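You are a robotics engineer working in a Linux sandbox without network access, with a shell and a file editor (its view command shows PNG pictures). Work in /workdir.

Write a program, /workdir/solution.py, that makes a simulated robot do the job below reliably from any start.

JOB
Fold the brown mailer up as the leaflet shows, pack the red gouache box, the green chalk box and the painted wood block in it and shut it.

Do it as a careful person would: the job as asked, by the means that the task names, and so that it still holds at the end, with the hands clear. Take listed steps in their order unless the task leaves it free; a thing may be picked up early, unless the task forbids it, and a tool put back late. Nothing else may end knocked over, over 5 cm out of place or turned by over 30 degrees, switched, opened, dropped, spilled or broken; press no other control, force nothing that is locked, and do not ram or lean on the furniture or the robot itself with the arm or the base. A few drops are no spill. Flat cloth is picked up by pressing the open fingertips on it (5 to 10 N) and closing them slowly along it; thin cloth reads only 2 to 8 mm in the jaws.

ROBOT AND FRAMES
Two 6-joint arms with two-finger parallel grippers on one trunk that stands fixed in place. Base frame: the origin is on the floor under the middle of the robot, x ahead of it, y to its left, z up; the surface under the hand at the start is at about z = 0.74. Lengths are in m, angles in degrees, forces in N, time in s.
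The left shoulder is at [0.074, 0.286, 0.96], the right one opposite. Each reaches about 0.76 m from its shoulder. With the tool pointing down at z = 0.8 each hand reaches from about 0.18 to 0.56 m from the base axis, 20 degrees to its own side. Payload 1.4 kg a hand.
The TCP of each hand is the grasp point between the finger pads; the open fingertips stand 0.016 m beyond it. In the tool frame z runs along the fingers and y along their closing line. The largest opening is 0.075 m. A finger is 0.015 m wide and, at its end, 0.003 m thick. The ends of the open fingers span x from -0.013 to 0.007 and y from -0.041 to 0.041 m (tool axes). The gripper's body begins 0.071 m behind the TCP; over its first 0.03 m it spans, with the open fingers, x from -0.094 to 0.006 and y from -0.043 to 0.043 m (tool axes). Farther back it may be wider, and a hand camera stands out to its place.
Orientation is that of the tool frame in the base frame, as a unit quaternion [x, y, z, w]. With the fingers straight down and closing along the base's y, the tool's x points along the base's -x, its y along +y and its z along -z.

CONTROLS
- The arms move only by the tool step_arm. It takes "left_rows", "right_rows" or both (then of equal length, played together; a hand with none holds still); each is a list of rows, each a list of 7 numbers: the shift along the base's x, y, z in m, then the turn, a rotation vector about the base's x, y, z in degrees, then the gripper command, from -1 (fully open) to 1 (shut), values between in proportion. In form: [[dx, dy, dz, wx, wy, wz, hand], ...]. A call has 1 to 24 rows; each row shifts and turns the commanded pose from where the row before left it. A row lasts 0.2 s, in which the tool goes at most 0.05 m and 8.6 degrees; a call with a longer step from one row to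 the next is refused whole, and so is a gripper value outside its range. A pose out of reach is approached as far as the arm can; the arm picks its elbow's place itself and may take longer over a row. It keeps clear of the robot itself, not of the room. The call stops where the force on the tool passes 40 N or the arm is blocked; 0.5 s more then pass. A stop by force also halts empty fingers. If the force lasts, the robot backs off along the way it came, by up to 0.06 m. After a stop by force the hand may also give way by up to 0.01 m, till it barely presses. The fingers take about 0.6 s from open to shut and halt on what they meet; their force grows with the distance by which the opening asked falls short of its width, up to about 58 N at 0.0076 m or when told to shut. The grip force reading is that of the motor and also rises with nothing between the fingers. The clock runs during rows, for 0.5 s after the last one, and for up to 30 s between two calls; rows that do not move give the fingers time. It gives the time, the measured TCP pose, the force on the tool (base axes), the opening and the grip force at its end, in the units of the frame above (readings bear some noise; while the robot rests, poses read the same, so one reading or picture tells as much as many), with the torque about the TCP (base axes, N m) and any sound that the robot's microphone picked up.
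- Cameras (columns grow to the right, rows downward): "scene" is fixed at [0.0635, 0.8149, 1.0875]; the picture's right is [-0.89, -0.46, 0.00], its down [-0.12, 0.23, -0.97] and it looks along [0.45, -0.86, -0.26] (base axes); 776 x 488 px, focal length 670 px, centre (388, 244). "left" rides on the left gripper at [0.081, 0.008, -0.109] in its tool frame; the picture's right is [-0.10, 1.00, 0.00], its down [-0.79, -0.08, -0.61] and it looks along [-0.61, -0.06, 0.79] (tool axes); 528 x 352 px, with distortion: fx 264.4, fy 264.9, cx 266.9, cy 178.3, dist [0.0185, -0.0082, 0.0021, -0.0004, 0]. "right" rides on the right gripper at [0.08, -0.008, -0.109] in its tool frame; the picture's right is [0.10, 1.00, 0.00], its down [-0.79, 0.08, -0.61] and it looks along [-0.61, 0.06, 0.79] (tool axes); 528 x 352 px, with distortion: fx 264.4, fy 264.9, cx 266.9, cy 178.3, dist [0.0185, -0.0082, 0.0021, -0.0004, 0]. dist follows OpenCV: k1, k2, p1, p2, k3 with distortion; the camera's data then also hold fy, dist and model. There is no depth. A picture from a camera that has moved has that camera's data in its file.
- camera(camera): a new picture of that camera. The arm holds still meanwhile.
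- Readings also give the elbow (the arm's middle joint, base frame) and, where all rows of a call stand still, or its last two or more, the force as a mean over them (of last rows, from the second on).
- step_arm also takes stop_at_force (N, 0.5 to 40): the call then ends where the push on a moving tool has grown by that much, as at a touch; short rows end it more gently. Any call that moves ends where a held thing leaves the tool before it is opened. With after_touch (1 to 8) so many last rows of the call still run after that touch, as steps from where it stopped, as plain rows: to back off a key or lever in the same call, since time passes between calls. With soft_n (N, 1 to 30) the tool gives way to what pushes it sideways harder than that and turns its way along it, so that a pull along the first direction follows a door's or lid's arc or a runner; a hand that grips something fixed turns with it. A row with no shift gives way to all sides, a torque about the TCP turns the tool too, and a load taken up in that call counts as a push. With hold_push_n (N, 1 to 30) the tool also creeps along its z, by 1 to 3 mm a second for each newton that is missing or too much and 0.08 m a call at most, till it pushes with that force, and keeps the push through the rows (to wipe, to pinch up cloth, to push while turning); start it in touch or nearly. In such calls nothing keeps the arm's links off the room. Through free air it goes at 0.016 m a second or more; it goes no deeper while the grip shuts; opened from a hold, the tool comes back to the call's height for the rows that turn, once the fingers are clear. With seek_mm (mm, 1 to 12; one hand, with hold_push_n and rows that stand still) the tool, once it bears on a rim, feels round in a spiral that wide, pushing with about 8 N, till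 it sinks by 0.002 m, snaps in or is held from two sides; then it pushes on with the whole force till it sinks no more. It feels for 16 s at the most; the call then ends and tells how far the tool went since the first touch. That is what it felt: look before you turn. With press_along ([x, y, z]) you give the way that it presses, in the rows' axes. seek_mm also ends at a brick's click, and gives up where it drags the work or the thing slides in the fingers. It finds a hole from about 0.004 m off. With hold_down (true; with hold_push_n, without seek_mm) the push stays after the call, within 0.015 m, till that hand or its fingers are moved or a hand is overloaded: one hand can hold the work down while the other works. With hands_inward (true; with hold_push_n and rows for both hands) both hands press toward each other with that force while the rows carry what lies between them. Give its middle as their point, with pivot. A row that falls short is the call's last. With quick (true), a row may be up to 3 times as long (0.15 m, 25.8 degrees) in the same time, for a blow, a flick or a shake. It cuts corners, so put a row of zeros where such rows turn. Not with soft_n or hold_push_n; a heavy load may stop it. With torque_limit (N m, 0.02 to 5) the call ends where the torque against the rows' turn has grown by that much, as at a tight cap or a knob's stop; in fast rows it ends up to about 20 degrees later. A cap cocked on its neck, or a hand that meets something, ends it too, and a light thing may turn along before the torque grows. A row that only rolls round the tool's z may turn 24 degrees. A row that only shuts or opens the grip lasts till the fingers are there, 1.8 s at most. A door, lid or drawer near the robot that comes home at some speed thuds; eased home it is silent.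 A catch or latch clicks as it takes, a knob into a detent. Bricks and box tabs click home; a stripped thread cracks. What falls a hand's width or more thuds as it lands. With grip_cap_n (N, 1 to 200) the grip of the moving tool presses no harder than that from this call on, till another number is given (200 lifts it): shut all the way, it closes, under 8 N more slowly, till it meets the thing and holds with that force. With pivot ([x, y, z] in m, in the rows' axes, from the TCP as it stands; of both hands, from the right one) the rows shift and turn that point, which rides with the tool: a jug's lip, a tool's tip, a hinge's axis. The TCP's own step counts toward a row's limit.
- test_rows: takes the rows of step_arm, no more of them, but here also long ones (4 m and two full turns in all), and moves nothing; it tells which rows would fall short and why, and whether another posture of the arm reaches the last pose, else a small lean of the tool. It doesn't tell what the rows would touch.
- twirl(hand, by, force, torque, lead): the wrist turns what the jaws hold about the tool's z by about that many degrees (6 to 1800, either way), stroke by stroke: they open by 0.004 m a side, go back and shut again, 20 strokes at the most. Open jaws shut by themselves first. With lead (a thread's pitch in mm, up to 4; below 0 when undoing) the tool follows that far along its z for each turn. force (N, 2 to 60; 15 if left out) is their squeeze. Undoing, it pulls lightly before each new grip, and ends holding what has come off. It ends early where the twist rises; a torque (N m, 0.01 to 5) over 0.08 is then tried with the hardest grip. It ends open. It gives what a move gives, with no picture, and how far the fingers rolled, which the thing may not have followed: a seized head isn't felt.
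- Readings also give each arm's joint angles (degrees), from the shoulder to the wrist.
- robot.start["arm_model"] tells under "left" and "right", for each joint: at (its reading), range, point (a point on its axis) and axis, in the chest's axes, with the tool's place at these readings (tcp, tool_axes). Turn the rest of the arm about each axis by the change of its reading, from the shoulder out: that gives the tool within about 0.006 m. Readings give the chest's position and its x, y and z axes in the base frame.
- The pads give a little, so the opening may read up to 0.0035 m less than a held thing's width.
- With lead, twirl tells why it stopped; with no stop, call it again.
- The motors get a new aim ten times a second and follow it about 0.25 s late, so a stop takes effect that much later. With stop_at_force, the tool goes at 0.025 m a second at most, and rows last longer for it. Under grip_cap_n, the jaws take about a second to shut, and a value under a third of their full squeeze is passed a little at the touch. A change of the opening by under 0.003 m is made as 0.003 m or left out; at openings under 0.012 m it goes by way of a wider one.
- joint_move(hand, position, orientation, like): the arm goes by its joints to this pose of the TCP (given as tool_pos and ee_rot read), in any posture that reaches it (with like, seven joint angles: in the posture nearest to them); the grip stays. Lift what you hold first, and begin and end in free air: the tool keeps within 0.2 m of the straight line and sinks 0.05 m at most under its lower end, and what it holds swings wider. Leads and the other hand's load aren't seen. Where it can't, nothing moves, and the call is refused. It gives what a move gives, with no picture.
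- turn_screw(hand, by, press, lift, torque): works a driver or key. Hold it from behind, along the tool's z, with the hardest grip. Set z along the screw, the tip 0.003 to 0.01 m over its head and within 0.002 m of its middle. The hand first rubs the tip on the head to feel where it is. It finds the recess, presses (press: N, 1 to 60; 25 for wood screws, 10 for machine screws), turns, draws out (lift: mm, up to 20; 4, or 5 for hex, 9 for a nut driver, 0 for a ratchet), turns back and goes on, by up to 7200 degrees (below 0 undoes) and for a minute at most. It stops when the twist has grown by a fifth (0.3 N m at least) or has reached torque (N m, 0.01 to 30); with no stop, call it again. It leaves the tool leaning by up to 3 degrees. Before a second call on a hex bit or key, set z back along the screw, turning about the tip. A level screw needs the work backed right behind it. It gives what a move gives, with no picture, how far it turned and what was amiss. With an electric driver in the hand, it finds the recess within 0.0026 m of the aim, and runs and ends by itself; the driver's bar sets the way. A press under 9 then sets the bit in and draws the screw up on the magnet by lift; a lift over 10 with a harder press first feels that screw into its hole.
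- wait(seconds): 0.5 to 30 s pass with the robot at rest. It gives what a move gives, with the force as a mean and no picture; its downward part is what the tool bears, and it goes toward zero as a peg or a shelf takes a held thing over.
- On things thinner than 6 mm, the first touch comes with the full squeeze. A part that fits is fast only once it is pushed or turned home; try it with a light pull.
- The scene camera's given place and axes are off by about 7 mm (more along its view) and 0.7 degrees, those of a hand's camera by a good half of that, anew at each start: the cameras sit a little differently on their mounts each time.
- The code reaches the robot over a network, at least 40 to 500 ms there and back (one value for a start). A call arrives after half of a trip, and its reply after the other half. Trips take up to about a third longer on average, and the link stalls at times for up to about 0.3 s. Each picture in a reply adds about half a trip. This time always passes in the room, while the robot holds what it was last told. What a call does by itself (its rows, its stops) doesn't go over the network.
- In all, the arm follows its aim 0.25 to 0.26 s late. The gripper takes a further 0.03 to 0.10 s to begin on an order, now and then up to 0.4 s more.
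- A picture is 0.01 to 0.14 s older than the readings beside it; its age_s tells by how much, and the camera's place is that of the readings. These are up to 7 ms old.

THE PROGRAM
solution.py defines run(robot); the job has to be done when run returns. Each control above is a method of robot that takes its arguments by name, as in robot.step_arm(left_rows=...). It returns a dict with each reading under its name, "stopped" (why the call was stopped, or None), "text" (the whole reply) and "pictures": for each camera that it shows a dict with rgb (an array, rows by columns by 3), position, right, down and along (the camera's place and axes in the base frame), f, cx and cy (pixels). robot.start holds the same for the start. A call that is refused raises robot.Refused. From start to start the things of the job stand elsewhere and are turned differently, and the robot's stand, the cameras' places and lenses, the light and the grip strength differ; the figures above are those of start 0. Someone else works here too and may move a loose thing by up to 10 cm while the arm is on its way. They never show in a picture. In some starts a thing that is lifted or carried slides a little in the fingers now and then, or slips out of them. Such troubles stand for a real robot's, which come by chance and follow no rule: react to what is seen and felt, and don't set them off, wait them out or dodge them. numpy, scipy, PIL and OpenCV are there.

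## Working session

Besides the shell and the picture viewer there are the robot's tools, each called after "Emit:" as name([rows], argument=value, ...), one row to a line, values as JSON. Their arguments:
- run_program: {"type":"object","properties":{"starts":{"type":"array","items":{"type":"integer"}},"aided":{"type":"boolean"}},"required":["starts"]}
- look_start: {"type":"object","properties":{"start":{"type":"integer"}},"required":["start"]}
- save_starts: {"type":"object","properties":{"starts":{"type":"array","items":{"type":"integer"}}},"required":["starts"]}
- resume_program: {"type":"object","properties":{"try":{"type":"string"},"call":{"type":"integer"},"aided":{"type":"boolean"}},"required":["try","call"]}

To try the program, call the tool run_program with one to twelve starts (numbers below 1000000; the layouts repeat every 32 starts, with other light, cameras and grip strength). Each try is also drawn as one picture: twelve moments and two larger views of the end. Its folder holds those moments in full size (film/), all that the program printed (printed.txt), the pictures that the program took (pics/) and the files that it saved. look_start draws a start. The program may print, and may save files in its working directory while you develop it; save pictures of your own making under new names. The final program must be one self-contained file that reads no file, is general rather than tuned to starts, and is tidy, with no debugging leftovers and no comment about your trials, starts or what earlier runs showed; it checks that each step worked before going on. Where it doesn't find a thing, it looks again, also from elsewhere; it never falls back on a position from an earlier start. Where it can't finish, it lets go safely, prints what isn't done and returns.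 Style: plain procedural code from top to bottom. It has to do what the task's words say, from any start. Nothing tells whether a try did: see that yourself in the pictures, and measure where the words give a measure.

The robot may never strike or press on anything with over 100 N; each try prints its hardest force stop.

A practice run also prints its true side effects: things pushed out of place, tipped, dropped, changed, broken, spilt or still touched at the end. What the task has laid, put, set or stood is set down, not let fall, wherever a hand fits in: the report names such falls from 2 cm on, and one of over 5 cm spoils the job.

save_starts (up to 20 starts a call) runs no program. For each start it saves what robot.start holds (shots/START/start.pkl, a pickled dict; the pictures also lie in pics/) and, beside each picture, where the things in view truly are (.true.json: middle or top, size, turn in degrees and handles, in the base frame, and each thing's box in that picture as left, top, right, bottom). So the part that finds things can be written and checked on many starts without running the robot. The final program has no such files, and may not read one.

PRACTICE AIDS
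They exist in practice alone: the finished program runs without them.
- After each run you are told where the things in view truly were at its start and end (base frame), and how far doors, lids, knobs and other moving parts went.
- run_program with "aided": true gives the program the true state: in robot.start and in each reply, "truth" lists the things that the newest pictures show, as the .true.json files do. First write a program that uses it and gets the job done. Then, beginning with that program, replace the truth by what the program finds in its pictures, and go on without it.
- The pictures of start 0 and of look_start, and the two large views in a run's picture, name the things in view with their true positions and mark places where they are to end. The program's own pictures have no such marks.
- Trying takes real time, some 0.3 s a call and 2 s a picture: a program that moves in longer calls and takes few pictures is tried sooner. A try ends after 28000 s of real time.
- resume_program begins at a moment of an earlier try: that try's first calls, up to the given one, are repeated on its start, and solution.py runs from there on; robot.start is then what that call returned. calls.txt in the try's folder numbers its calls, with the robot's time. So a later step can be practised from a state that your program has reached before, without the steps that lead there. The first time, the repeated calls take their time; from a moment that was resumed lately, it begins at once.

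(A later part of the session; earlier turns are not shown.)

```bash
cd /workdir && cat motion.py
```

```text
import numpy as np
from scipy.spatial.transform import Rotation

HANDS = {1: 'left', -1: 'right'}       # a hand is named by the sign of y on its side
TABLE = 740.0
FINGER_TIP = 16.0
OPEN = 75.0
LIMITS = np.array([[-148, 173], [-88, 118], [2, 175], [-88, 88], [2, 178], [-118, 118.0]])
STIFFNESS = np.array([80, 80, 80, 10, 10, 10.0])
FRICTION_LAG = np.array([0.3, 1.45, 1.0, 1.7, 1.5, 1.8])
FLANGE = np.array([[0, 0, 1.0], [0, 1, 0], [-1, 0, 0]])
DOWN = np.diag([-1.0, 1, -1])
state = {}


class Trouble(Exception):
    pass


def sin(angle):
    return np.sin(np.radians(angle))


def cos(angle):
    return np.cos(np.radians(angle))


def rot_x(angle):
    c, s = cos(angle), sin(angle)
    return np.array([[1, 0, 0], [0, c, -s], [0, s, c]])


def rot_y(angle):
    c, s = cos(angle), sin(angle)
    return np.array([[c, 0, s], [0, 1, 0], [-s, 0, c]])


def rot_z(angle):
    c, s = cos(angle), sin(angle)
    return np.array([[c, -s, 0], [s, c, 0], [0, 0, 1]])


def turn_vector(rot):
    return Rotation.from_matrix(rot).as_rotvec(degrees=True)


def turn_matrix(vector):
    return Rotation.from_rotvec(vector, degrees=True).as_matrix()


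def wrap(angle, period=360):
    return (angle + period / 2) % period - period / 2


def forward(hand, q):
    rot = rot_z(-hand * q[0])
    pos = np.array([60, 300 * hand, 960.0]) + rot @ [20, 0, 0]
    rot = rot @ rot_y(q[1])
    pos = pos + rot @ [0, 0, 264]
    rot = rot @ rot_y(q[2] - 90)
    pos = pos + rot @ [245, 0, 60]
    rot = rot @ rot_y(q[3])
    pos = pos + rot @ [74, 0, 0]
    rot = rot @ rot_z(hand * (q[4] - 90)) @ rot_x(-hand * q[5])
    return pos + rot @ [166.3, 0, -44], rot @ FLANGE


def inverse(hand, pos, rot):
    wrist = pos - 166.3 * rot[:, 2] - 44 * rot[:, 0] - [60, 300 * hand, 960]
    azimuth = np.degrees(np.arctan2(wrist[1], wrist[0]))
    m = rot_z(-azimuth) @ rot @ FLANGE.T
    pitch, yaw, roll = np.degrees([np.arctan2(-m[2, 0], m[0, 0]), np.arcsin(m[1, 0]), np.arctan2(-m[1, 2], m[1, 1])])
    out, up = np.hypot(wrist[0], wrist[1]) - 20 - 74 * cos(pitch), wrist[2] + 74 * sin(pitch)
    span, forearm = np.hypot(out, up), np.hypot(245, 60)
    rise = np.arctan2(up, out) + np.arccos(min(1, (264 ** 2 + span ** 2 - forearm ** 2) / (528 * span)))
    dip = np.degrees(np.arctan2(60, 245) - np.arctan2(up - 264 * np.sin(rise), out - 264 * np.cos(rise)))
    rise = np.degrees(rise)
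    q = np.array([-hand * azimuth, 90 - rise, dip + rise, pitch - dip, 90 + hand * yaw, -hand * roll])
    return q, min((q - LIMITS[:, 0]).min(), (LIMITS[:, 1] - q).min(), 264 + forearm - span)


def tip_of(hand, q):
    pos, rot = forward(hand, q)
    return pos + FINGER_TIP * rot[:, 2], rot


def reading(hand, name):
    return np.array(state['reply'][HANDS[hand] + '_' + name])


def read_pose(hand):
    return 1000 * reading(hand, 'tool_pos'), Rotation.from_quat(reading(hand, 'ee_rot')).as_matrix()


def read_joints(hand):
    return inverse(hand, *read_pose(hand))[0]


def true_tip(hand, q):
    at, rot = tip_of(hand, q + state[hand]['offsets'])
    return at + state[hand]['shift'], rot


def read_tip(hand):
    return true_tip(hand, read_joints(hand))


def read_gap(hand):
    return 1000 * float(reading(hand, 'finger_gap'))


def start_from_readings(hand):
    arm = state[hand]
    at, rot = read_tip(hand)
    arm.update(command=read_pose(hand), joints=read_joints(hand), heading=np.zeros(6))
    arm['aim'] = dict(at=at, rot=rot, gap=arm['aim']['gap'] if 'aim' in arm else read_gap(hand), push=np.zeros(3))


def path(hand, keys):
    points = [state[hand]['aim']]
    for key in keys:
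        first = points[-1]
        last = {name: np.asarray(key.get(name, first[name]), float) for name in first}
        turn = turn_vector(last['rot'] @ first['rot'].T)
        rows = int(np.ceil(max(np.linalg.norm(last['at'] - first['at']) / key.get('step', 35), np.linalg.norm(turn) / 7,
                               abs(last['gap'] - first['gap']) / 25, key.get('rows', 1))))
        for t in np.arange(1, rows + 1) / rows:
            point = {name: first[name] + t * (last[name] - first[name]) for name in ('at', 'gap', 'push')}
            points.append(dict(point, rot=turn_matrix(t * turn) @ first['rot']))
    return points[1:]


def command_for(hand, point):
    arm = state[hand]
    q, margin = inverse(hand, point['at'] - arm['shift'] - FINGER_TIP * point['rot'][:, 2], point['rot'])
    if margin < 0:
        raise Trouble('a place is out of reach of the %s arm %s %s %s' % (HANDS[hand], point['at'].round(), q.round(), margin))
    state['margin'] = min(state.get('margin', 99), margin)
    levers = np.array([tip_of(hand, q + 0.01 * axis)[0] - tip_of(hand, q)[0] for axis in np.eye(6)]) / np.radians(0.01) / 1000
    q = q - arm['offsets']
    arm['heading'] = np.clip(arm['heading'] + (q - arm['joints']) / 0.25, -1, 1)
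    arm['joints'], arm['aim'] = q, point
    return forward(hand, q + FRICTION_LAG * arm['heading'] + np.degrees(levers @ point['push'] / STIFFNESS))


def move_both(keys, **options):
    poses = {}
    for hand in keys:
        arm = state[hand]
        poses[hand] = [(*arm['command'], arm['aim']['gap'])]
        poses[hand] += [(*command_for(hand, point), point['gap']) for point in path(hand, keys[hand])]
        arm['command'] = poses[hand][-1][:2]
    rows = {hand: [] for hand in keys}
    for i in range(1, max(map(len, poses.values()))):
        steps = {}
        for hand, p in poses.items():
            a, b = p[min(i - 1, len(p) - 1)], p[min(i, len(p) - 1)]
            steps[hand] = (b[0] - a[0]) / 1000, turn_vector(b[1] @ a[1].T), np.clip(1 - 2 * b[2] / OPEN, -1, 1)
        parts = int(max(max(np.linalg.norm(shift) / 0.049, np.linalg.norm(turn) / 8.5) for shift, turn, _ in steps.values())) + 1
        for hand, (shift, turn, grip) in steps.items():
            rows[hand] += [np.r_[shift / parts, turn / parts, grip].tolist()] * parts
    for i in range(0, len(rows[hand]), 24):
        reply = state['robot'].step_arm(**{HANDS[h] + '_rows': rows[h][i:i + 24] for h in rows}, **options)
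        state['reply'] = reply
        if reply['stopped'] or 'out of reach' in reply['text']:
            for hand in keys:
                start_from_readings(hand)
            raise Trouble('a move was cut short: ' + reply['text'])


def move(hand, *keys, **options):
    move_both({hand: keys}, **options)


def pause(seconds):
    state['reply'] = state['robot'].wait(seconds=seconds)
```

```bash
cd /workdir && cat steps.py
```

```text
from vision import *
def note(tag, hand=None): pass


def place(hand, ahead, out, up):
    """Point given from the middle of the base panel: away from the robot, towards the hand's side, above the table."""
    x, y, yaw = state[hand].get('box', state['box'])
    return np.array([x, y, TABLE]) + rot_z(wrap(yaw, 90)) @ [ahead, hand * out, up]


def tool_axes(hand, lean, pitch=0, spin=0):
    """The body leans out to the hand's side by lean and back to the robot by pitch; spin turns the camera inwards."""
    return rot_x(-hand * lean) @ rot_y(-pitch) @ rot_z(hand * spin) @ DOWN


def key(hand, ahead, out, up, lean, pitch=0, spin=0, gap=0, finger=0, push=(0, 0, 0), **pace):
    """finger 1: the point is the tip of the outer finger, -1: of the inner one. push: ahead, out, up."""
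    rot = rot_z(wrap(state[hand].get('box', state['box'])[2], 90)) @ tool_axes(hand, lean, pitch, spin)
    at = place(hand, ahead, out, up) - finger * hand * max(gap, 0) / 2 * rot[:, 1]
    return dict(at=at, rot=rot, gap=gap, push=place(hand, *push) - place(hand, 0, 0, 0), **pace)


def rise(hand, up=150):
    at = state[hand]['aim']['at']
    return [dict(push=np.zeros(3), at=at + [0, 0, 6]), dict(at=[at[0], at[1], max(TABLE + up, at[2] + 6)])]


def look_with_both(x, y, out, up, lean, pitch, spin, gap=OPEN):
    move_both({hand: [dict(at=[x, y + hand * out, TABLE + up], rot=tool_axes(hand, lean, pitch, spin), gap=gap)] for hand in HANDS})
    return [take_picture(hand) for hand in HANDS]


def survey():
    """Finds the blank and calibrates both arms on its outline."""
    best = {hand: (0, None, None) for hand in HANDS}
    for view in [(340, 40, 190, 200, 0, 0, -50), (380, 40, 260, 190, 0, 0, -85), (310, 40, 150, 200, 0, 0, 0)]:
        for picture in look_with_both(*view):
            score, pose = search_blank(picture)
            if score > best[picture['hand']][0]:
                best[picture['hand']] = score, picture, pose
        if min(score for score, *_ in best.values()) > 0.5:
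            break
    if min(score for score, *_ in best.values()) < 0.35:
        raise Trouble('the flat mailer was not found')
    views = [best[hand][1:] for hand in HANDS]
    pose = views[0][1]
    middle = pose[:2] + rot_z(pose[2])[:2, 1] * 60
    x, y = np.clip(middle[0], 370, 420), np.clip(middle[1], -30, 90)
    for ahead, *view in [(-30, 120, 130, 35, 0, 0, 40), (20, 150, 130, 10, -5, -70, 0), (-40, 110, 110, 15, 15, -25, 20),
                         (10, 110, 110, 45, -10, 20, 60), (-30, 110, 60, 40, 5, -10, 0), (30, 170, 70, 5, 20, -80, 0),
                         (20, 130, 170, 20, 10, -45, 75), (-20, 190, 60, 0, 0, -20, 30), (-10, 150, 90, 15, -5, -40, 0)]:
        views += [(picture, None) for picture in look_with_both(x + ahead, y, *view)]
    wide = look_with_both(330, 40, 190, 200, 0, 0, 60)
    x, errors = calibrate(views, pose)
    state['box'] = x[:3]
    for hand in HANDS:
        arm = state[hand]
        arm['aim']['at'], arm['aim']['rot'] = true_tip(hand, arm['joints'])
    state['dev'] = views, wide, x, errors
    state['free'] = table_seen([picture for picture, _ in views] + wide) | (footprint(state['box']) > 0)


def room_ahead():
    """How far the table is free in front of the robot."""
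    blocked = cv2.morphologyEx(np.uint8(~state['free']), cv2.MORPH_OPEN, np.ones((15, 15))) > 0
    x, y, _ = np.moveaxis(map_points(), -1, 0)
    return x[blocked & (x > 560) & (abs(y - 20) < 170)].min(initial=800)


def look_at_blank(guess):
    middle = guess[:2] + rot_z(guess[2])[:2, 1] * 60
    pictures = look_with_both(np.clip(middle[0] - 50, 310, 400), np.clip(middle[1], -30, 90), 130, 190, 5, 0, -20, 0)
    pose, _, agreeing = fit_mailer(pictures, guess, {}, reaches=(30, 20, 12, 6, 3), doubt=(40, 40, 15))
    if agreeing < 150:
        pose, _, agreeing = fit_mailer(pictures, max(map(search_blank, pictures), key=lambda match: match[0])[1], {})
    if agreeing < 100:
        raise Trouble('the flat mailer was lost from sight')
    state['box'] = pose
    state['agree'] = agreeing


def on_blank(pose, points):
    return np.asarray(points) @ rot_z(pose[2])[:2, :2].T + pose[:2]


def drag_blank(poses):
    """Two fingertips press on the blank, far apart, and take it through these poses."""
    spots = np.array([(side * u, v) for side in (1, -1) for u, v in [(113, -90), (113, 90), (108, 185), (125, 0), (200, 0)]])
    tracks = np.array([on_blank(pose, spots) for pose in poses])
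    apart = tracks[:, :, None] - tracks[:, None]
    cost = {hand: (np.maximum(240 - tracks[..., 0], 0) + np.maximum(np.hypot(tracks[..., 0] - 60, tracks[..., 1] - 300 * hand) - 510, 0)).max(0) for hand in HANDS}
    merit = np.minimum(apart[..., 1].min(0), 260) - 4 * (cost[1][:, None] + cost[-1])
    chosen = dict(zip(HANDS, np.unravel_index(merit.argmax(), merit.shape)))

    print(spots[chosen[1]], spots[chosen[-1]])
    def touch(hand, i, up, force=0, pull=(0, 0), **pace):
        x, y = tracks[i, chosen[hand]]
        rot = tool_axes(hand, np.clip(22 - hand * y / 12, 0, 25), np.clip((x - 330) / 8, 0, 25), np.clip(x - 340, -70, 0))
        return dict(at=[x, y, TABLE + up], rot=rot, gap=0, push=[*pull, -force], **pace)

    def pulling(hand, i):
        way = tracks[i, chosen[hand]] - tracks[i - 1, chosen[hand]]
        return touch(hand, i, CARD, 5, friction[hand] * way / (np.linalg.norm(way) + 0.3) + extra[hand])

    move_both({hand: [touch(hand, 0, 70), touch(hand, 0, 25), touch(hand, 0, 12, rows=2), touch(hand, 0, CARD, step=3), touch(hand, 0, CARD, 5, rows=3)] for hand in HANDS})
    note('press', 2)
    friction, extra = {hand: 2.5 for hand in HANDS}, {hand: np.zeros(2) for hand in HANDS}
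    for part in np.array_split(np.arange(1, len(poses)), 3) + [[-1, -1]]:
        move_both({hand: [pulling(hand, i) for i in part] for hand in HANDS})
        note('drag', 2)
        for hand in HANDS:
            extra[hand] = np.clip(extra[hand] + 0.12 * (state[hand]['aim']['at'] - read_tip(hand)[0])[:2], -3, 3)
    move_both({hand: [touch(hand, -1, CARD, 3, rows=2), touch(hand, -1, 10), touch(hand, -1, 70)] for hand in HANDS})


def turn_blank():
    """Lays the blank crosswise, with the lid before one hand and the front wall before the other."""
    far = room_ahead() - 15
    state['lid_hand'] = hand = 1 if cos(state['box'][2]) > 0 else -1
    goal = np.array([np.clip(far - 245, 355, 400), 20 - 70 * hand, 90 - 90 * hand])
    corners = np.vstack(CORNERS)[:, :2]
    print('far', far, 'goal', goal)
    for _ in range(6):
        pose = state['box']
        change = np.r_[goal[:2] - pose[:2], wrap(goal[2] - pose[2])]
        if abs(change[2]) < 4 and np.hypot(*change[:2]) < 15:
            return
        change /= np.ceil(max(abs(change[2]) / 50, np.hypot(*change[:2]) / 130))
        poses = pose + np.outer(np.linspace(0, 1, 4 + int(max(abs(change[2]) / 3, np.hypot(*change[:2]) / 8))), change)
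        for later in poses[1:]:
            later[0] -= max(0, on_blank(later, corners)[:, 0].max() - max(far, on_blank(pose, corners)[:, 0].max()))
        drag_blank(poses)
        look_at_blank(poses[-1])
        note('seen')
        print('   wanted', poses[-1], 'got', state['box'], state['agree'])
    raise Trouble('the flat mailer would not turn')


def hold(hand, ahead, out, lean, pitch=0, spin=0, force=15, over=110):
    k = lambda up, **more: key(hand, ahead, out, up, lean, pitch, spin, **more)
    return [k(over), k(25), k(12, rows=2), k(CARD, step=3), k(CARD, push=(0, 0, -force), rows=3)]


def lift_edge(hand, ahead, hinge, length, pitch=0, tops=(45, 65)):
    """Presses a finger's pad against the edge of a flat flap and takes it up, so that it stays off the table."""
    edge = hinge + length
    k = lambda out, up, lean=8, **more: key(hand, ahead, out, up + 6 * sin(pitch), lean, pitch, gap=60, finger=1, **more)
    arc = lambda a, f=8, **more: k(hinge + length * cos(a), length * sin(a), 8 - min(a, 24), push=(0, -f * cos(a), -f * sin(a) / 2), **more)
    for top in tops:
        move(hand, k(edge + 16, 45), k(edge + 16, 20), k(edge + 16, 7, rows=2), k(edge + 16, 0, step=3), k(edge + 16, 0, push=(0, 0, -2)),
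             k(edge, 0, push=(0, -3, -2), step=3), k(edge, 0, push=(0, -8, -4), rows=4))
        move(hand, arc(1, rows=2), arc(14, rows=4), arc(28, rows=4), *[arc(a) for a in range(32, top + 1, 4)])
        note('top', hand)
        move(hand, arc(top, 0, rows=2), k(edge + 16, 50, rows=4))
    note('set', hand)


def settle(hand, times=2):
    """Leans harder until the fingertips have got to where they are meant to be."""
    for _ in range(times):
        aim = state[hand]['aim']
        move(hand, dict(push=aim['push'] + np.clip((aim['at'] - read_tip(hand)[0]) * [0.3, 0.3, 0.5], -4, 4), rows=2))


def on_wall(hand, angle, lean, reach=52, **more):
    """Shut fingertips on the outside of the front or back wall as it stands at this angle."""
    return key(hand, 20, 56.5 + reach * cos(angle) + 3 * sin(angle), 1.5 + reach * sin(angle) - 3 * cos(angle), lean, **more)


def overfold_wall(hand, first, lean, holder_away, angle=166):
    """Folds a wall far past upright, as it springs back by about two fifths. The holding hand makes room on the way."""
    pushing = lambda a: on_wall(hand, a, lean, push=np.interp(a, [30, 140], [0, 4]) * np.array([0, -sin(a), cos(a)]))
    move(hand, *map(pushing, np.linspace(first, 142, 12)))
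    note('142', hand)
    move(-hand, *holder_away)
    move(hand, *map(pushing, np.linspace(146, angle, 6)))
    settle(hand, 1)
    note('over', hand)
    pause(5)
    move(hand, *[on_wall(hand, a, lean) for a in np.linspace(angle, 70, 9)[1:]])


def pinch_flap(hand, ahead, hinge, pitch):
    under = lambda out, up, **more: key(hand, ahead, out, up, 48, pitch, gap=60, finger=1, **more)
    move(hand, under(hinge + 110, 40), under(hinge + 100, 8), under(hinge + 53, 8, step=12),
         key(hand, ahead, hinge + 44 * cos(42), 1.5 + 44 * sin(42), 48, pitch, rows=6), dict(rows=4), grip_cap_n=25)


def back_wall(hand):
    move(hand, *hold(hand, 10, 10, 42))
    lift_edge(-hand, 25, 56.5, 68.5)
    move(hand, *rise(hand, 60), key(hand, 0, 330, 90, 10))
    move(-hand, key(-hand, 0, 130, 100, 20), *hold(-hand, -20, -165, 38, over=80))
    lift_edge(hand, 0, 235.3, 63.7)
    move(-hand, *rise(-hand, 40), *hold(-hand, 0, 25, 55, force=18, over=70))
    note('hold', -hand)
    pinch_flap(hand, 0, 235.3, 20)
    note('pinch', hand)

    def holding_tuck(back, slope, gap=0, beyond=0, pull=2):
        out, up = 56.5 + 178.8 * cos(back) + (44 + beyond) * cos(slope), 1.5 + 178.8 * sin(back) + (44 + beyond) * sin(slope)
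        return key(hand, 0, out, up, 90 - slope, 20, gap=gap, push=(0, pull * cos(back), pull * sin(back)))

    move(hand, *[holding_tuck(*shape) for shape in np.linspace((0, 42), (85, 72), 17)[1:]])
    note('up', hand)
    pause(2)
    move(hand, *[holding_tuck(*shape, pull=1) for shape in np.linspace((85, 72), (45, 52), 7)[1:]],
         dict(holding_tuck(45, 52, 40, pull=0), rows=4), holding_tuck(45, 52, 40, 45, 0))
    note('let go', hand)
    move(hand, key(hand, 10, 320, 150, 35), key(hand, 10, 300, 25, 35), key(hand, 10, 200, 15, 35), on_wall(hand, 35, 35, step=12))
    note('under', hand)
    overfold_wall(hand, 45, 40, [key(-hand, 0, 25, CARD + 3, 55, rows=3), key(-hand, 0, 120, 60, 55), key(-hand, 0, 230, 120, 45)])
    move(hand, key(hand, 10, 190, 60, 40))
    note('free', hand)
    move(-hand, key(-hand, 0, 120, 125, 60), key(-hand, 0, 20, 125, 65), key(-hand, 0, -66, 125, 65, step=12), key(-hand, 0, 60, 125, 60), key(-hand, 20, 200, 100, 20))
    note('set', -hand)


def front_wall(hand):
    move(-hand, key(-hand, 0, 190, 270, 25, 35), key(-hand, 0, 0, 275, 10, 38), key(-hand, 0, -25, 200, 0, 30), key(-hand, -20, -20, 40, 0, 30), *hold(-hand, -20, 20, 0, 30, over=30))
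    note('hold', -hand)
    move(hand, key(hand, 20, 145, 25, 45), key(hand, 20, 140, 8, 45), on_wall(hand, 10, 45, 58, rows=2))
    overfold_wall(hand, 25, 48, rise(-hand, 110))
    move(hand, key(hand, 10, 130, 110, 30), key(hand, 0, 330, 150, 20))
    note('free', hand)


def turn_box(hand, x=400, y=0):
    """Takes the front wall and turns the box so that the lid is at the far side."""
    grip = lambda up, gap, out=-58, **more: key(hand, -35, out, up, 0, 20, gap=gap, **more)
    move(hand, grip(110, 0, -20), grip(110, 70, -52), grip(42, 70, -52), grip(42, 0, -56, rows=5), dict(rows=4))
    note('grip', hand)
    first, aim = state['box'], state[hand]['aim']
    change = np.r_[[x, y] - first[:2], wrap(-90 - first[2])]
    middle = np.r_[first[:2], 0]
    move(hand, *[dict(at=middle + np.r_[t * change[:2], 0] + rot_z(t * change[2]) @ (aim['at'] - middle), rot=rot_z(t * change[2]) @ aim['rot'])
                 for t in np.linspace(0, 1, 21)[1:]])
    state['box'] = first + change
    note('turned', hand)
    move(hand, dict(gap=40, rows=4), *rise(hand, 130))
    note('free', hand)


def let_go(hand, gap=40, back=70):
    aim = state[hand]['aim']
    return [dict(gap=gap, push=np.zeros(3), rows=3), dict(at=aim['at'] - back * aim['rot'][:, 2])]


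def hold_base(hand):
    return hold(hand, -10, 52, 10, 20, -30, over=100)


def on_ear(end, angle, wall, up, reach=38):
    """A point just outside the ear of the back wall (end 1) or of the front wall (end -1): ahead, out, up."""
    inward = reach * sin(angle) - 4 * cos(angle)
    return end * (56.5 + up * cos(wall) - inward * sin(wall)), 87.4 + reach * cos(angle) + 4 * sin(angle), 1.5 + up * sin(wall) + inward * cos(wall)


def back_ear(hand, angle=152):
    sweeping = lambda a: key(hand, *on_ear(1, a, np.interp(a, [90, 150], [88, 78]), 30, np.interp(a, [70, 120], [27, 35])), 46, np.interp(a, [0, 70], [-5, 35]), np.interp(a, [40, 110], [0, 35]))
    move(hand, key(hand, 20, 220, 80, 46, 10), key(hand, 105, 190, 35, 46, -5), key(hand, 105, 118, 30, 46, -5, step=15))
    for part in np.split(np.linspace(0, angle, 18), 3):
        move(hand, *map(sweeping, part))
        note('sweep', hand)
    pause(4)
    move(hand, *map(sweeping, (130, 110, 90)), key(hand, 5, 150, 55, 46, 30, 20))
    note('free', hand)


def erect_back(hand):
    on_wing = lambda ahead, out=115, **more: key(hand, ahead, out, 112, 58, 12, **more)
    move(hand, key(hand, 40, 230, 110, 50, 10), on_wing(150, 190), on_wing(150), on_wing(60, step=10), dict(rows=3))
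    note('erect', hand)
    move(hand, on_wing(100, step=8), on_wing(100, 200))
    note('free', hand)


def front_ear(hand):
    def far_finger(ahead, out, up, gap=64, **more):
        return key(hand, ahead - gap / 2, out, up, 46, 0, -90, gap=gap, **more)

    move(hand, far_finger(0, 200, 50), far_finger(-98, 190, 25), far_finger(-98, 128, 22, step=15),
         *[far_finger(*on_ear(-1, a, 88, 26)) for a in np.linspace(0, 115, 12)])
    note('sweep', hand)
    move(hand, far_finger(-30, 60, 22, 40, rows=3), far_finger(-50, 56, 22, 10, rows=4), dict(rows=5), grip_cap_n=25)
    note('over', hand)
    move(hand, far_finger(-25, 70, 22, 50, rows=4), far_finger(-22, 100, 22, 54, rows=3), far_finger(-22, 150, 70, 54))
    note('free', hand)


def ears(hand):
    move_both({-hand: hold_base(-hand), hand: [key(hand, -20, 190, 120, 30, 20)]})
    note('hold', -hand)
    back_ear(hand)
    front_ear(hand)
    erect_back(hand)
    move(-hand, *rise(-hand, 110))


def astride(hand, outer, inner, **more):
    """outer, inner: the tips of the two fingers at a side wall, as out and up."""
    (out, up), (across, higher) = np.add(outer, inner) / 2, np.subtract(inner, outer)
    return key(hand, -15, out, up, np.degrees(np.arctan2(higher, -across)), 15, gap=np.hypot(across, higher), **more)


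def scooping(hand, angle, reach=108):
    return key(hand, -15, 90.7 + reach * cos(angle), 1.5 + reach * sin(angle), 48, 15, gap=np.clip(angle - 35, 0, 52), finger=-1)


def iron_side(hand):
    ironing = lambda out, up, lean=72, gap=0, **more: key(hand, -15, out, up, lean, 15, gap=gap, finger=1, **more)
    move(hand, key(hand, -15, 275, 40, 48, 15), key(hand, -15, 260, 10, 48, 15), dict(scooping(hand, 5), step=12),
         *[scooping(hand, angle) for angle in range(10, 91, 5)], astride(hand, (95, 56), (62, 104), rows=3))
    note('in', hand)
    move(hand, ironing(93, 72, 66, 40, rows=3), ironing(88, 85, 72, 20, rows=3), ironing(76, 91, rows=2))
    note('crest', hand)
    move(hand, ironing(56, 84, rows=3), ironing(48, 75, push=(0, -2, -5), rows=3))
    note('5', hand)
    move(hand, ironing(44, 70, push=(0, -2, -14), rows=4), dict(rows=14))
    note('14', hand)
    move(hand, ironing(50, 80, rows=4), ironing(110, 105, rows=3), ironing(190, 100, 55))
    note('free', hand)


def roll_side(hand):
    move(hand, astride(hand, (200, 30), (165, 70)), astride(hand, (150, 22), (120, 70), step=15), astride(hand, (122, 42), (85, 92), step=10), astride(hand, (97, 54), (60, 88), step=8))
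    note('in', hand)
    move(hand, astride(hand, (95, 50), (50, 70), rows=3))
    note('70', hand)
    move(hand, astride(hand, (94, 42), (48, 48), rows=3))
    note('100', hand)
    move(hand, astride(hand, (94, 30), (56, 30), rows=3))
    note('140', hand)
    move(hand, astride(hand, (93, 20), (70, 20), rows=3), grip_cap_n=25)
    note('150', hand)
    move(hand, key(hand, -15, 87.3, 17, 0, 15, rows=3), dict(rows=4))
    note('shut', hand)
    move(hand, dict(rows=5), grip_cap_n=58)
    note('58', hand)
    move(hand, key(hand, -15, 87.3, 24, 0, 15, gap=26, rows=4), key(hand, -15, 87.3, 110, 0, 15, gap=26))
    note('free', hand)


def lift_side(hand):
    move_both({-hand: hold_base(-hand), hand: [key(hand, -29, 220, 120, 15, 20, gap=60)]})
    note('hold', -hand)
    lift_edge(hand, -29, 165, 72.5, 10, (48, 75))


def look_at_box(loose):
    x, y, _ = state['box']
    pictures = look_with_both(x - 70, y, 150, 170, 10, 15, -50, 0)
    state['box'], state['folds'], state['agree'] = fit_mailer(pictures, state['box'], state['folds'], loose)
    return pictures
```

```bash
cd /workdir && cat vision.py
```

```text
import cv2
from scipy.ndimage import map_coordinates
from scipy.optimize import least_squares
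from motion import *

CARD = 3.0
BACKLASH = np.array([0.15, 0.07, 0, 0.1, 0.1, 0.15])
FINGER = np.array([(6.5, 6.5, -9), (6.5, 3.0, 16), (6.5, 0.5, 16), (-5, 0.5, 16), (-19, 1.1, 4)])
MAP_CORNER, MAP_CELL, MAP_SIZE = np.array([0.0, -700]), 3.0, (300, 500)


def mirrored(half):
    return half + [(-u, v) for u, v in half[::-1]]


def mailer_panels():
    """name: parent, a point of the crease, its axis, outline. In the flat blank u runs along the front wall and v towards the lid."""
    panels = {'base': (None, (0, 0), (1, 0), mirrored([(90.7, -56.5), (90.7, 56.5)])),
              'front': ('base', (0, -56.5), (-1, 0), mirrored([(88.5, -125.2), (88.5, -56.5)])),
              'back': ('base', (0, 56.5), (1, 0), mirrored([(88.5, 56.5), (88.5, 125.7)])),
              'lid': ('back', (0, 125.7), (1, 0), mirrored([(81, 125.7), (81, 235.3)])),
              'tuck': ('lid', (0, 235.3), (1, 0), mirrored([(77, 235.3), (77, 277), (74.5, 288), (66, 296), (55, 299)]))}
    ear = [(87.4, 60), (141, 61), (141, 107), (118, 121), (87.4, 123)]
    for side in (1, -1):
        for name, parent, crease, outline in [
                ('front ear', 'front', 87.4, [(u, -v) for u, v in ear]), ('back ear', 'back', 87.4, ear),
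                ('outer', 'base', 90.7, [(90.7, -57.7), (159.8, -57.7), (159.8, 57.7), (90.7, 57.7)]),
                ('top', ('outer', side), 159.8, [(159.8, -57.7), (166.7, -53.5), (166.7, 53.5), (159.8, 57.7)]),
                ('inner', ('top', side), 166.7, [(166.7, -53.5), (235, -50.6), (235, -40), (237.5, -38), (237.5, -20), (235, -18),
                                                 (235, 18), (237.5, 20), (237.5, 38), (235, 40), (235, 50.6), (166.7, 53.5)]),
                ('wing', 'lid', 79.7, [(79.7, 128), (99.5, 132.7), (109, 138.3), (118.3, 146.2), (130.4, 159.3), (142, 175.5), (142, 208), (79.7, 230)])]:
            panels[name, side] = (parent, (side * crease, 0), (0, -side), [(side * u, v) for u, v in outline])
    return panels


def along_edges(corners, spacing, shortest=0):
    points, directions = [], []
    for a, b in zip(corners, corners[1:]):
        length = np.linalg.norm(b - a)
        if length > shortest:
            count = max(1, int(length / spacing))
            points += [a + (b - a) * (i + 0.5) / count for i in range(count)]
            directions += [(b - a) / length] * count
    return np.array(points), np.array(directions)


def panel_edges():
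    """For points along all panel edges: the panel's number, the point, the edge's direction and the way out of the panel."""
    parts = []
    for i, corners in enumerate(CORNERS):
        points, directions = along_edges(np.vstack([corners, corners[:1]]), 5, shortest=10)
        outward = np.cross(directions, [0, 0, 1])
        outward *= np.sign(((points - corners.mean(0)) * outward).sum())
        parts.append((np.full(len(points), i), points, directions, outward))
    return [np.concatenate(part) for part in zip(*parts)]


PANELS = mailer_panels()
CORNERS = [np.c_[outline, np.zeros(len(outline))] for *_, outline in PANELS.values()]
EDGES = panel_edges()


def panel_frames(pose, folds):
    """Rotations and shifts that take each panel from the flat blank to its place in the room."""
    frames = {None: (rot_z(pose[2]), np.array([pose[0], pose[1], TABLE + CARD / 2]))}
    for name, (parent, point, axis, _) in PANELS.items():
        rot, shift = frames[parent]
        folded = rot @ turn_matrix(np.multiply([*axis, 0], folds[name])) if folds.get(name) else rot
        frames[name] = folded, shift + (rot - folded) @ [*point, 0]
    return [np.array(part[1:]) for part in zip(*frames.values())]


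def placed(frames, panel, points):
    return np.einsum('nij,nj->ni', frames[0][panel], points) + frames[1][panel]


def given_camera(shot):
    return 1000 * np.array(shot['position']), turn_matrix(turn_vector(np.array([shot['right'], shot['down'], shot['along']]).T))


def start_arm(hand):
    pos, rot = read_pose(hand)
    eye, axes = given_camera(state['reply']['pictures'][HANDS[hand]])
    mount = rot.T @ (eye - pos), rot.T @ axes
    state[hand] = dict(offsets=np.zeros(6), shift=np.zeros(3), mount=mount, given_mount=mount)
    start_from_readings(hand)


def picture_from(hand, shot):
    arm = state[hand]
    eye, axes = given_camera(shot)
    rot = axes @ arm['given_mount'][1].T
    joints = inverse(hand, eye - rot @ arm['given_mount'][0], rot)[0] - BACKLASH * arm['heading']
    rgb = cv2.GaussianBlur(shot['rgb'].astype(np.float32), (0, 0), 0.7)
    warmth = (rgb[..., 0] - rgb[..., 1]) / (rgb.sum(2) + 20)
    blueness = (rgb[..., 2] - rgb[..., 1]) / (rgb.sum(2) + 20)
    if 'table_colour' not in arm:
        lit = rgb.mean(2) > 70
        green = lit & (warmth + blueness < np.percentile((warmth + blueness)[lit], 8) + 0.04)
        arm['table_colour'] = np.median(warmth[green]), np.median(blueness[green])
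    return dict(hand=hand, joints=joints, gap=read_gap(hand), rgb=rgb,
                warmth=(warmth - arm['table_colour'][0]) / 0.105, blueness=(blueness - arm['table_colour'][1]) / 0.105,
                lens=(shot['f'], shot.get('fy', shot['f']), shot['cx'], shot['cy'], *shot.get('dist', [0] * 5)))


def take_picture(hand):
    return picture_from(hand, state['robot'].camera(camera=HANDS[hand])['pictures'][HANDS[hand]])


def mounted(mount, change):
    return mount[0] + change[3:6], turn_matrix(change[:3]) @ mount[1]


def camera_of(picture, arm=None):
    arm = arm or state[picture['hand']]
    pos, rot = forward(picture['hand'], picture['joints'] + arm['offsets'])
    return pos + arm['shift'] + rot @ arm['mount'][0], rot @ arm['mount'][1], picture['lens']


def project(camera, points):
    pos, axes, (fx, fy, cx, cy, k1, k2, p1, p2, _) = camera
    local = (points - pos) @ axes
    depth = np.maximum(local[..., 2], 1)
    x, y = local[..., 0] / depth, local[..., 1] / depth
    r = np.minimum(x * x + y * y, 2.5)
    bend = 1 + k1 * r + k2 * r * r
    x, y = x * bend + 2 * p1 * x * y + p2 * (r + 2 * x * x), y * bend + p1 * (r + 2 * y * y) + 2 * p2 * x * y
    return np.stack([fx * x + cx, fy * y + cy], -1)


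def sample(image, pixels):
    return map_coordinates(image, [pixels[..., 1], pixels[..., 0]], order=1, cval=np.nan)


def across(camera, points, directions, outward):
    """Pixels of points on edges, and there the picture's unit normals to the edges."""
    pixels = project(camera, points)
    normals = (project(camera, points + directions) - pixels)[:, ::-1] * [1, -1]
    normals /= np.linalg.norm(normals, axis=1, keepdims=True) + 1e-9
    return pixels, normals * np.sign(((project(camera, points + outward) - pixels) * normals).sum(1, keepdims=True))


def profiles(image, pixels, normals, reach):
    return sample(image, pixels[:, None] + np.arange(-reach - 3, reach + 3.1, 0.5)[:, None] * normals[:, None])


def steepest(values, allowed, reach):
    """Place and height of the steepest allowed rise in each profile."""
    rise = np.nan_to_num(values[:, 8:-4] - values[:, 4:-8])
    best = (rise * allowed).argmax(1).clip(1, rise.shape[1] - 2)
    rows = np.arange(len(best))
    a, b, c = rise[rows, best - 1], rise[rows, best], rise[rows, best + 1]
    return (best + np.clip((c - a) / (2 * (2 * b - a - c) + 1e-9), -1, 1)) / 2 - reach, b * allowed[rows, best]


def misses(camera, points, pixels, normals):
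    return ((project(camera, points) - pixels) * normals).sum(1)


def find_finger_edges(picture, mount, reach):
    parts = []
    for side in (1, -1):
        points, directions = along_edges((FINGER + [0, picture['gap'] / 2, 0]) * [1, side, 1], 2.5)
        parts.append((points, directions, (points - [0, side * (picture['gap'] / 2 + 3), -15]) / 20))
    points, directions, outward = [np.vstack(part) for part in zip(*parts)]
    pixels, normals = across((*mount, picture['lens']), points, directions, outward)
    values = profiles(picture['rgb'].mean(2), pixels, normals, reach)
    shift, height = steepest(values, (values[:, :-12] < 85) & (values[:, 12:] > 1.6 * values[:, :-12]), reach)
    return points[height > 15], (pixels + shift[:, None] * normals)[height > 15], normals[height > 15]


def silhouette(camera, frames, shape):
    mask = np.zeros(shape, np.uint8)
    for corners, rot, shift in zip(CORNERS, *frames):
        slab = np.vstack([corners + [0, 0, CARD / 2], corners - [0, 0, CARD / 2]]) @ rot.T + shift
        cv2.fillConvexPoly(mask, cv2.convexHull(np.int32(8 * project(camera, slab).clip(-3000, 3000))), 1, shift=3)
    return mask


def find_outline(picture, camera, frames, reach):
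    """Where the mailer's outline really stands out against the table: panel, point on it, pixel, normal."""
    panel, points, directions, outward = EDGES
    turned = (frames[0], 0 * frames[1])
    directions, outward = placed(turned, panel, directions), placed(turned, panel, outward)
    middle = placed(frames, panel, points)
    pixels, normals = across(camera, middle, directions, outward)
    face = np.sign(((project(camera, middle + frames[0][panel, :, 2]) - pixels) * normals).sum(1))
    points = points + np.outer(face, [0, 0, CARD / 2])
    pixels = project(camera, placed(frames, panel, points))
    covered = silhouette(camera, frames, picture['warmth'].shape).astype(np.float32)
    clear = sample(covered, pixels + 2.5 * normals) + sample(covered, pixels + 5 * normals) < 0.1
    values = -profiles(picture['warmth'], pixels[clear], normals[clear], reach)
    shift, height = steepest(values, (values[:, :-12] < -0.65) & (values[:, 12:] > -0.35), reach)
    found = np.flatnonzero(clear)[height > 0.3]
    return panel[found], points[found], pixels[found] + shift[height > 0.3, None] * normals[found], normals[found]


def map_points(up=0):
    cells = np.moveaxis(np.indices(MAP_SIZE), 0, -1) * MAP_CELL + MAP_CORNER
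    return np.dstack([cells, np.full(MAP_SIZE, TABLE + up)])


def map_mask(polygons):
    mask = np.zeros(MAP_SIZE, np.uint8)
    for corners in polygons:
        cv2.fillPoly(mask, [np.int32(8 * (corners[:, :2] - MAP_CORNER)[:, ::-1] / MAP_CELL)], 1, shift=3)
    return mask


def footprint(pose, folds={}):
    return map_mask([corners @ rot.T + shift for corners, rot, shift in zip(CORNERS, *panel_frames(pose, folds))])


def search_blank(picture):
    """Best match of the flat blank in one picture: score (1 is perfect) and pose."""
    pixels = project(camera_of(picture), map_points())
    warmth, light = sample(picture['warmth'], pixels), sample(picture['rgb'].mean(2), pixels)
    seen = np.float32(1.0 * ((abs(warmth - 1) < 0.45) & (light > 55)) - ((warmth < 0.3) & (light > 55)))
    half, middle, best = 110, np.array(MAP_SIZE) // 2, (-1, None)
    seen = np.pad(seen, half)
    for yaw in range(-180, 180, 4):
        inside = footprint([*(MAP_CORNER + middle * MAP_CELL), yaw])[middle[0] - half:middle[0] + half + 1, middle[1] - half:middle[1] + half + 1]
        inner, rim = inside - cv2.erode(inside, np.ones((17, 17))), cv2.dilate(inside, np.ones((17, 17))) - inside
        template = np.float32(inner / inner.sum() + inside / inside.sum() - 2.0 * rim / rim.sum()) / 4
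        _, score, _, (j, i) = cv2.minMaxLoc(cv2.matchTemplate(seen, template, cv2.TM_CCORR))
        if score > best[0]:
            best = score, np.array([*(MAP_CORNER + MAP_CELL * np.array([i, j])), yaw])
    return best


def calibrate(views, pose):
    """Fits both arms' joint offsets and places, their cameras' mounts and the blank's pose. views: a picture and a first guess of the pose in it."""
    def arms_of(x):
        return {hand: dict(offsets=own[:6], shift=own[12:], mount=mounted(state[hand]['given_mount'], own[6:12]))
                for hand, own in zip(HANDS, np.split(x[3:], 2))}

    def residuals(x):
        frames, arms, parts = panel_frames(x[:3], {}), arms_of(x), [x[3:] / np.tile(np.repeat([3, 3.5, 0.3, 3.5, 8], 3), 2)]
        for picture, (panel, points, *found), fingers in zip(pictures, outlines, finger_edges):
            arm = arms[picture['hand']]
            parts.append(0.3 * misses(camera_of(picture, arm), placed(frames, panel, points), *found))
            parts.append(0.5 * misses((*arm['mount'], picture['lens']), *fingers))
        for picture in pictures[-2:]:
            arm = arms[picture['hand']]
            parts.append((forward(picture['hand'], picture['joints'] + arm['offsets'])[0] + arm['shift'] - forward(picture['hand'], picture['joints'])[0]) / 8)
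        return np.concatenate(parts)

    x = np.r_[pose, np.zeros(30)]
    for reach, count in [(14, 2), (9, 2), (16, None), (9, None), (5, None), (3, None)]:
        pictures, arms = [picture for picture, _ in views[:count]], arms_of(x)
        outlines = [find_outline(picture, camera_of(picture, arms[picture['hand']]), panel_frames(guess if reach == 14 else x[:3], {}), reach)
                    for picture, guess in views[:count]]
        finger_edges = [find_finger_edges(picture, arms[picture['hand']]['mount'], reach) for picture in pictures]
        x = least_squares(residuals, x, loss='soft_l1', f_scale=max(reach / 8, 0.6), ftol=1e-4, x_scale='jac').x
    for hand, arm in arms_of(x).items():
        state[hand].update(arm)
    frames = panel_frames(x[:3], {})
    return x, [misses(camera_of(picture), placed(frames, panel, points), *found) for picture, (panel, points, *found) in zip(pictures, outlines)]


def fit_mailer(pictures, pose, folds, loose={}, reaches=(16, 9, 5, 3), doubt=(15, 15, 5)):
    """Refines the pose and the loose creases (name: doubt in degrees). Also gives the number of outline points that agree."""
    first = np.r_[pose, [folds.get(name, 0) for name in loose]]
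    cameras = [camera_of(picture) for picture in pictures]
    frames_of = lambda x: panel_frames(x[:3], {**folds, **dict(zip(loose, x[3:]))})

    def residuals(x):
        frames = frames_of(x)
        errors = [0.3 * misses(camera, placed(frames, panel, points), *found) for camera, (panel, points, *found) in zip(cameras, outlines)]
        return np.concatenate([(x - first) / np.r_[doubt, list(loose.values())], *errors])

    x = first
    for reach in reaches:
        outlines = [find_outline(picture, camera, frames_of(x), reach) for picture, camera in zip(pictures, cameras)]
        fit = least_squares(residuals, x, loss='soft_l1', f_scale=max(reach / 16, 0.4), ftol=1e-4)
        x = fit.x
    return x[:3], {**folds, **dict(zip(loose, x[3:]))}, int((abs(fit.fun[len(x):]) < 0.75).sum())


def table_seen(pictures):
    """Map of the places at which some picture shows the bare table."""
    seen = np.zeros(MAP_SIZE, bool)
    for picture in pictures:
        bare = (abs(picture['warmth']) < 0.4) & (abs(picture['blueness']) < 0.3) & (picture['rgb'].mean(2) > 45)
        seen |= sample(np.float32(bare), project(camera_of(picture), map_points())) > 0.9
    return seen
```

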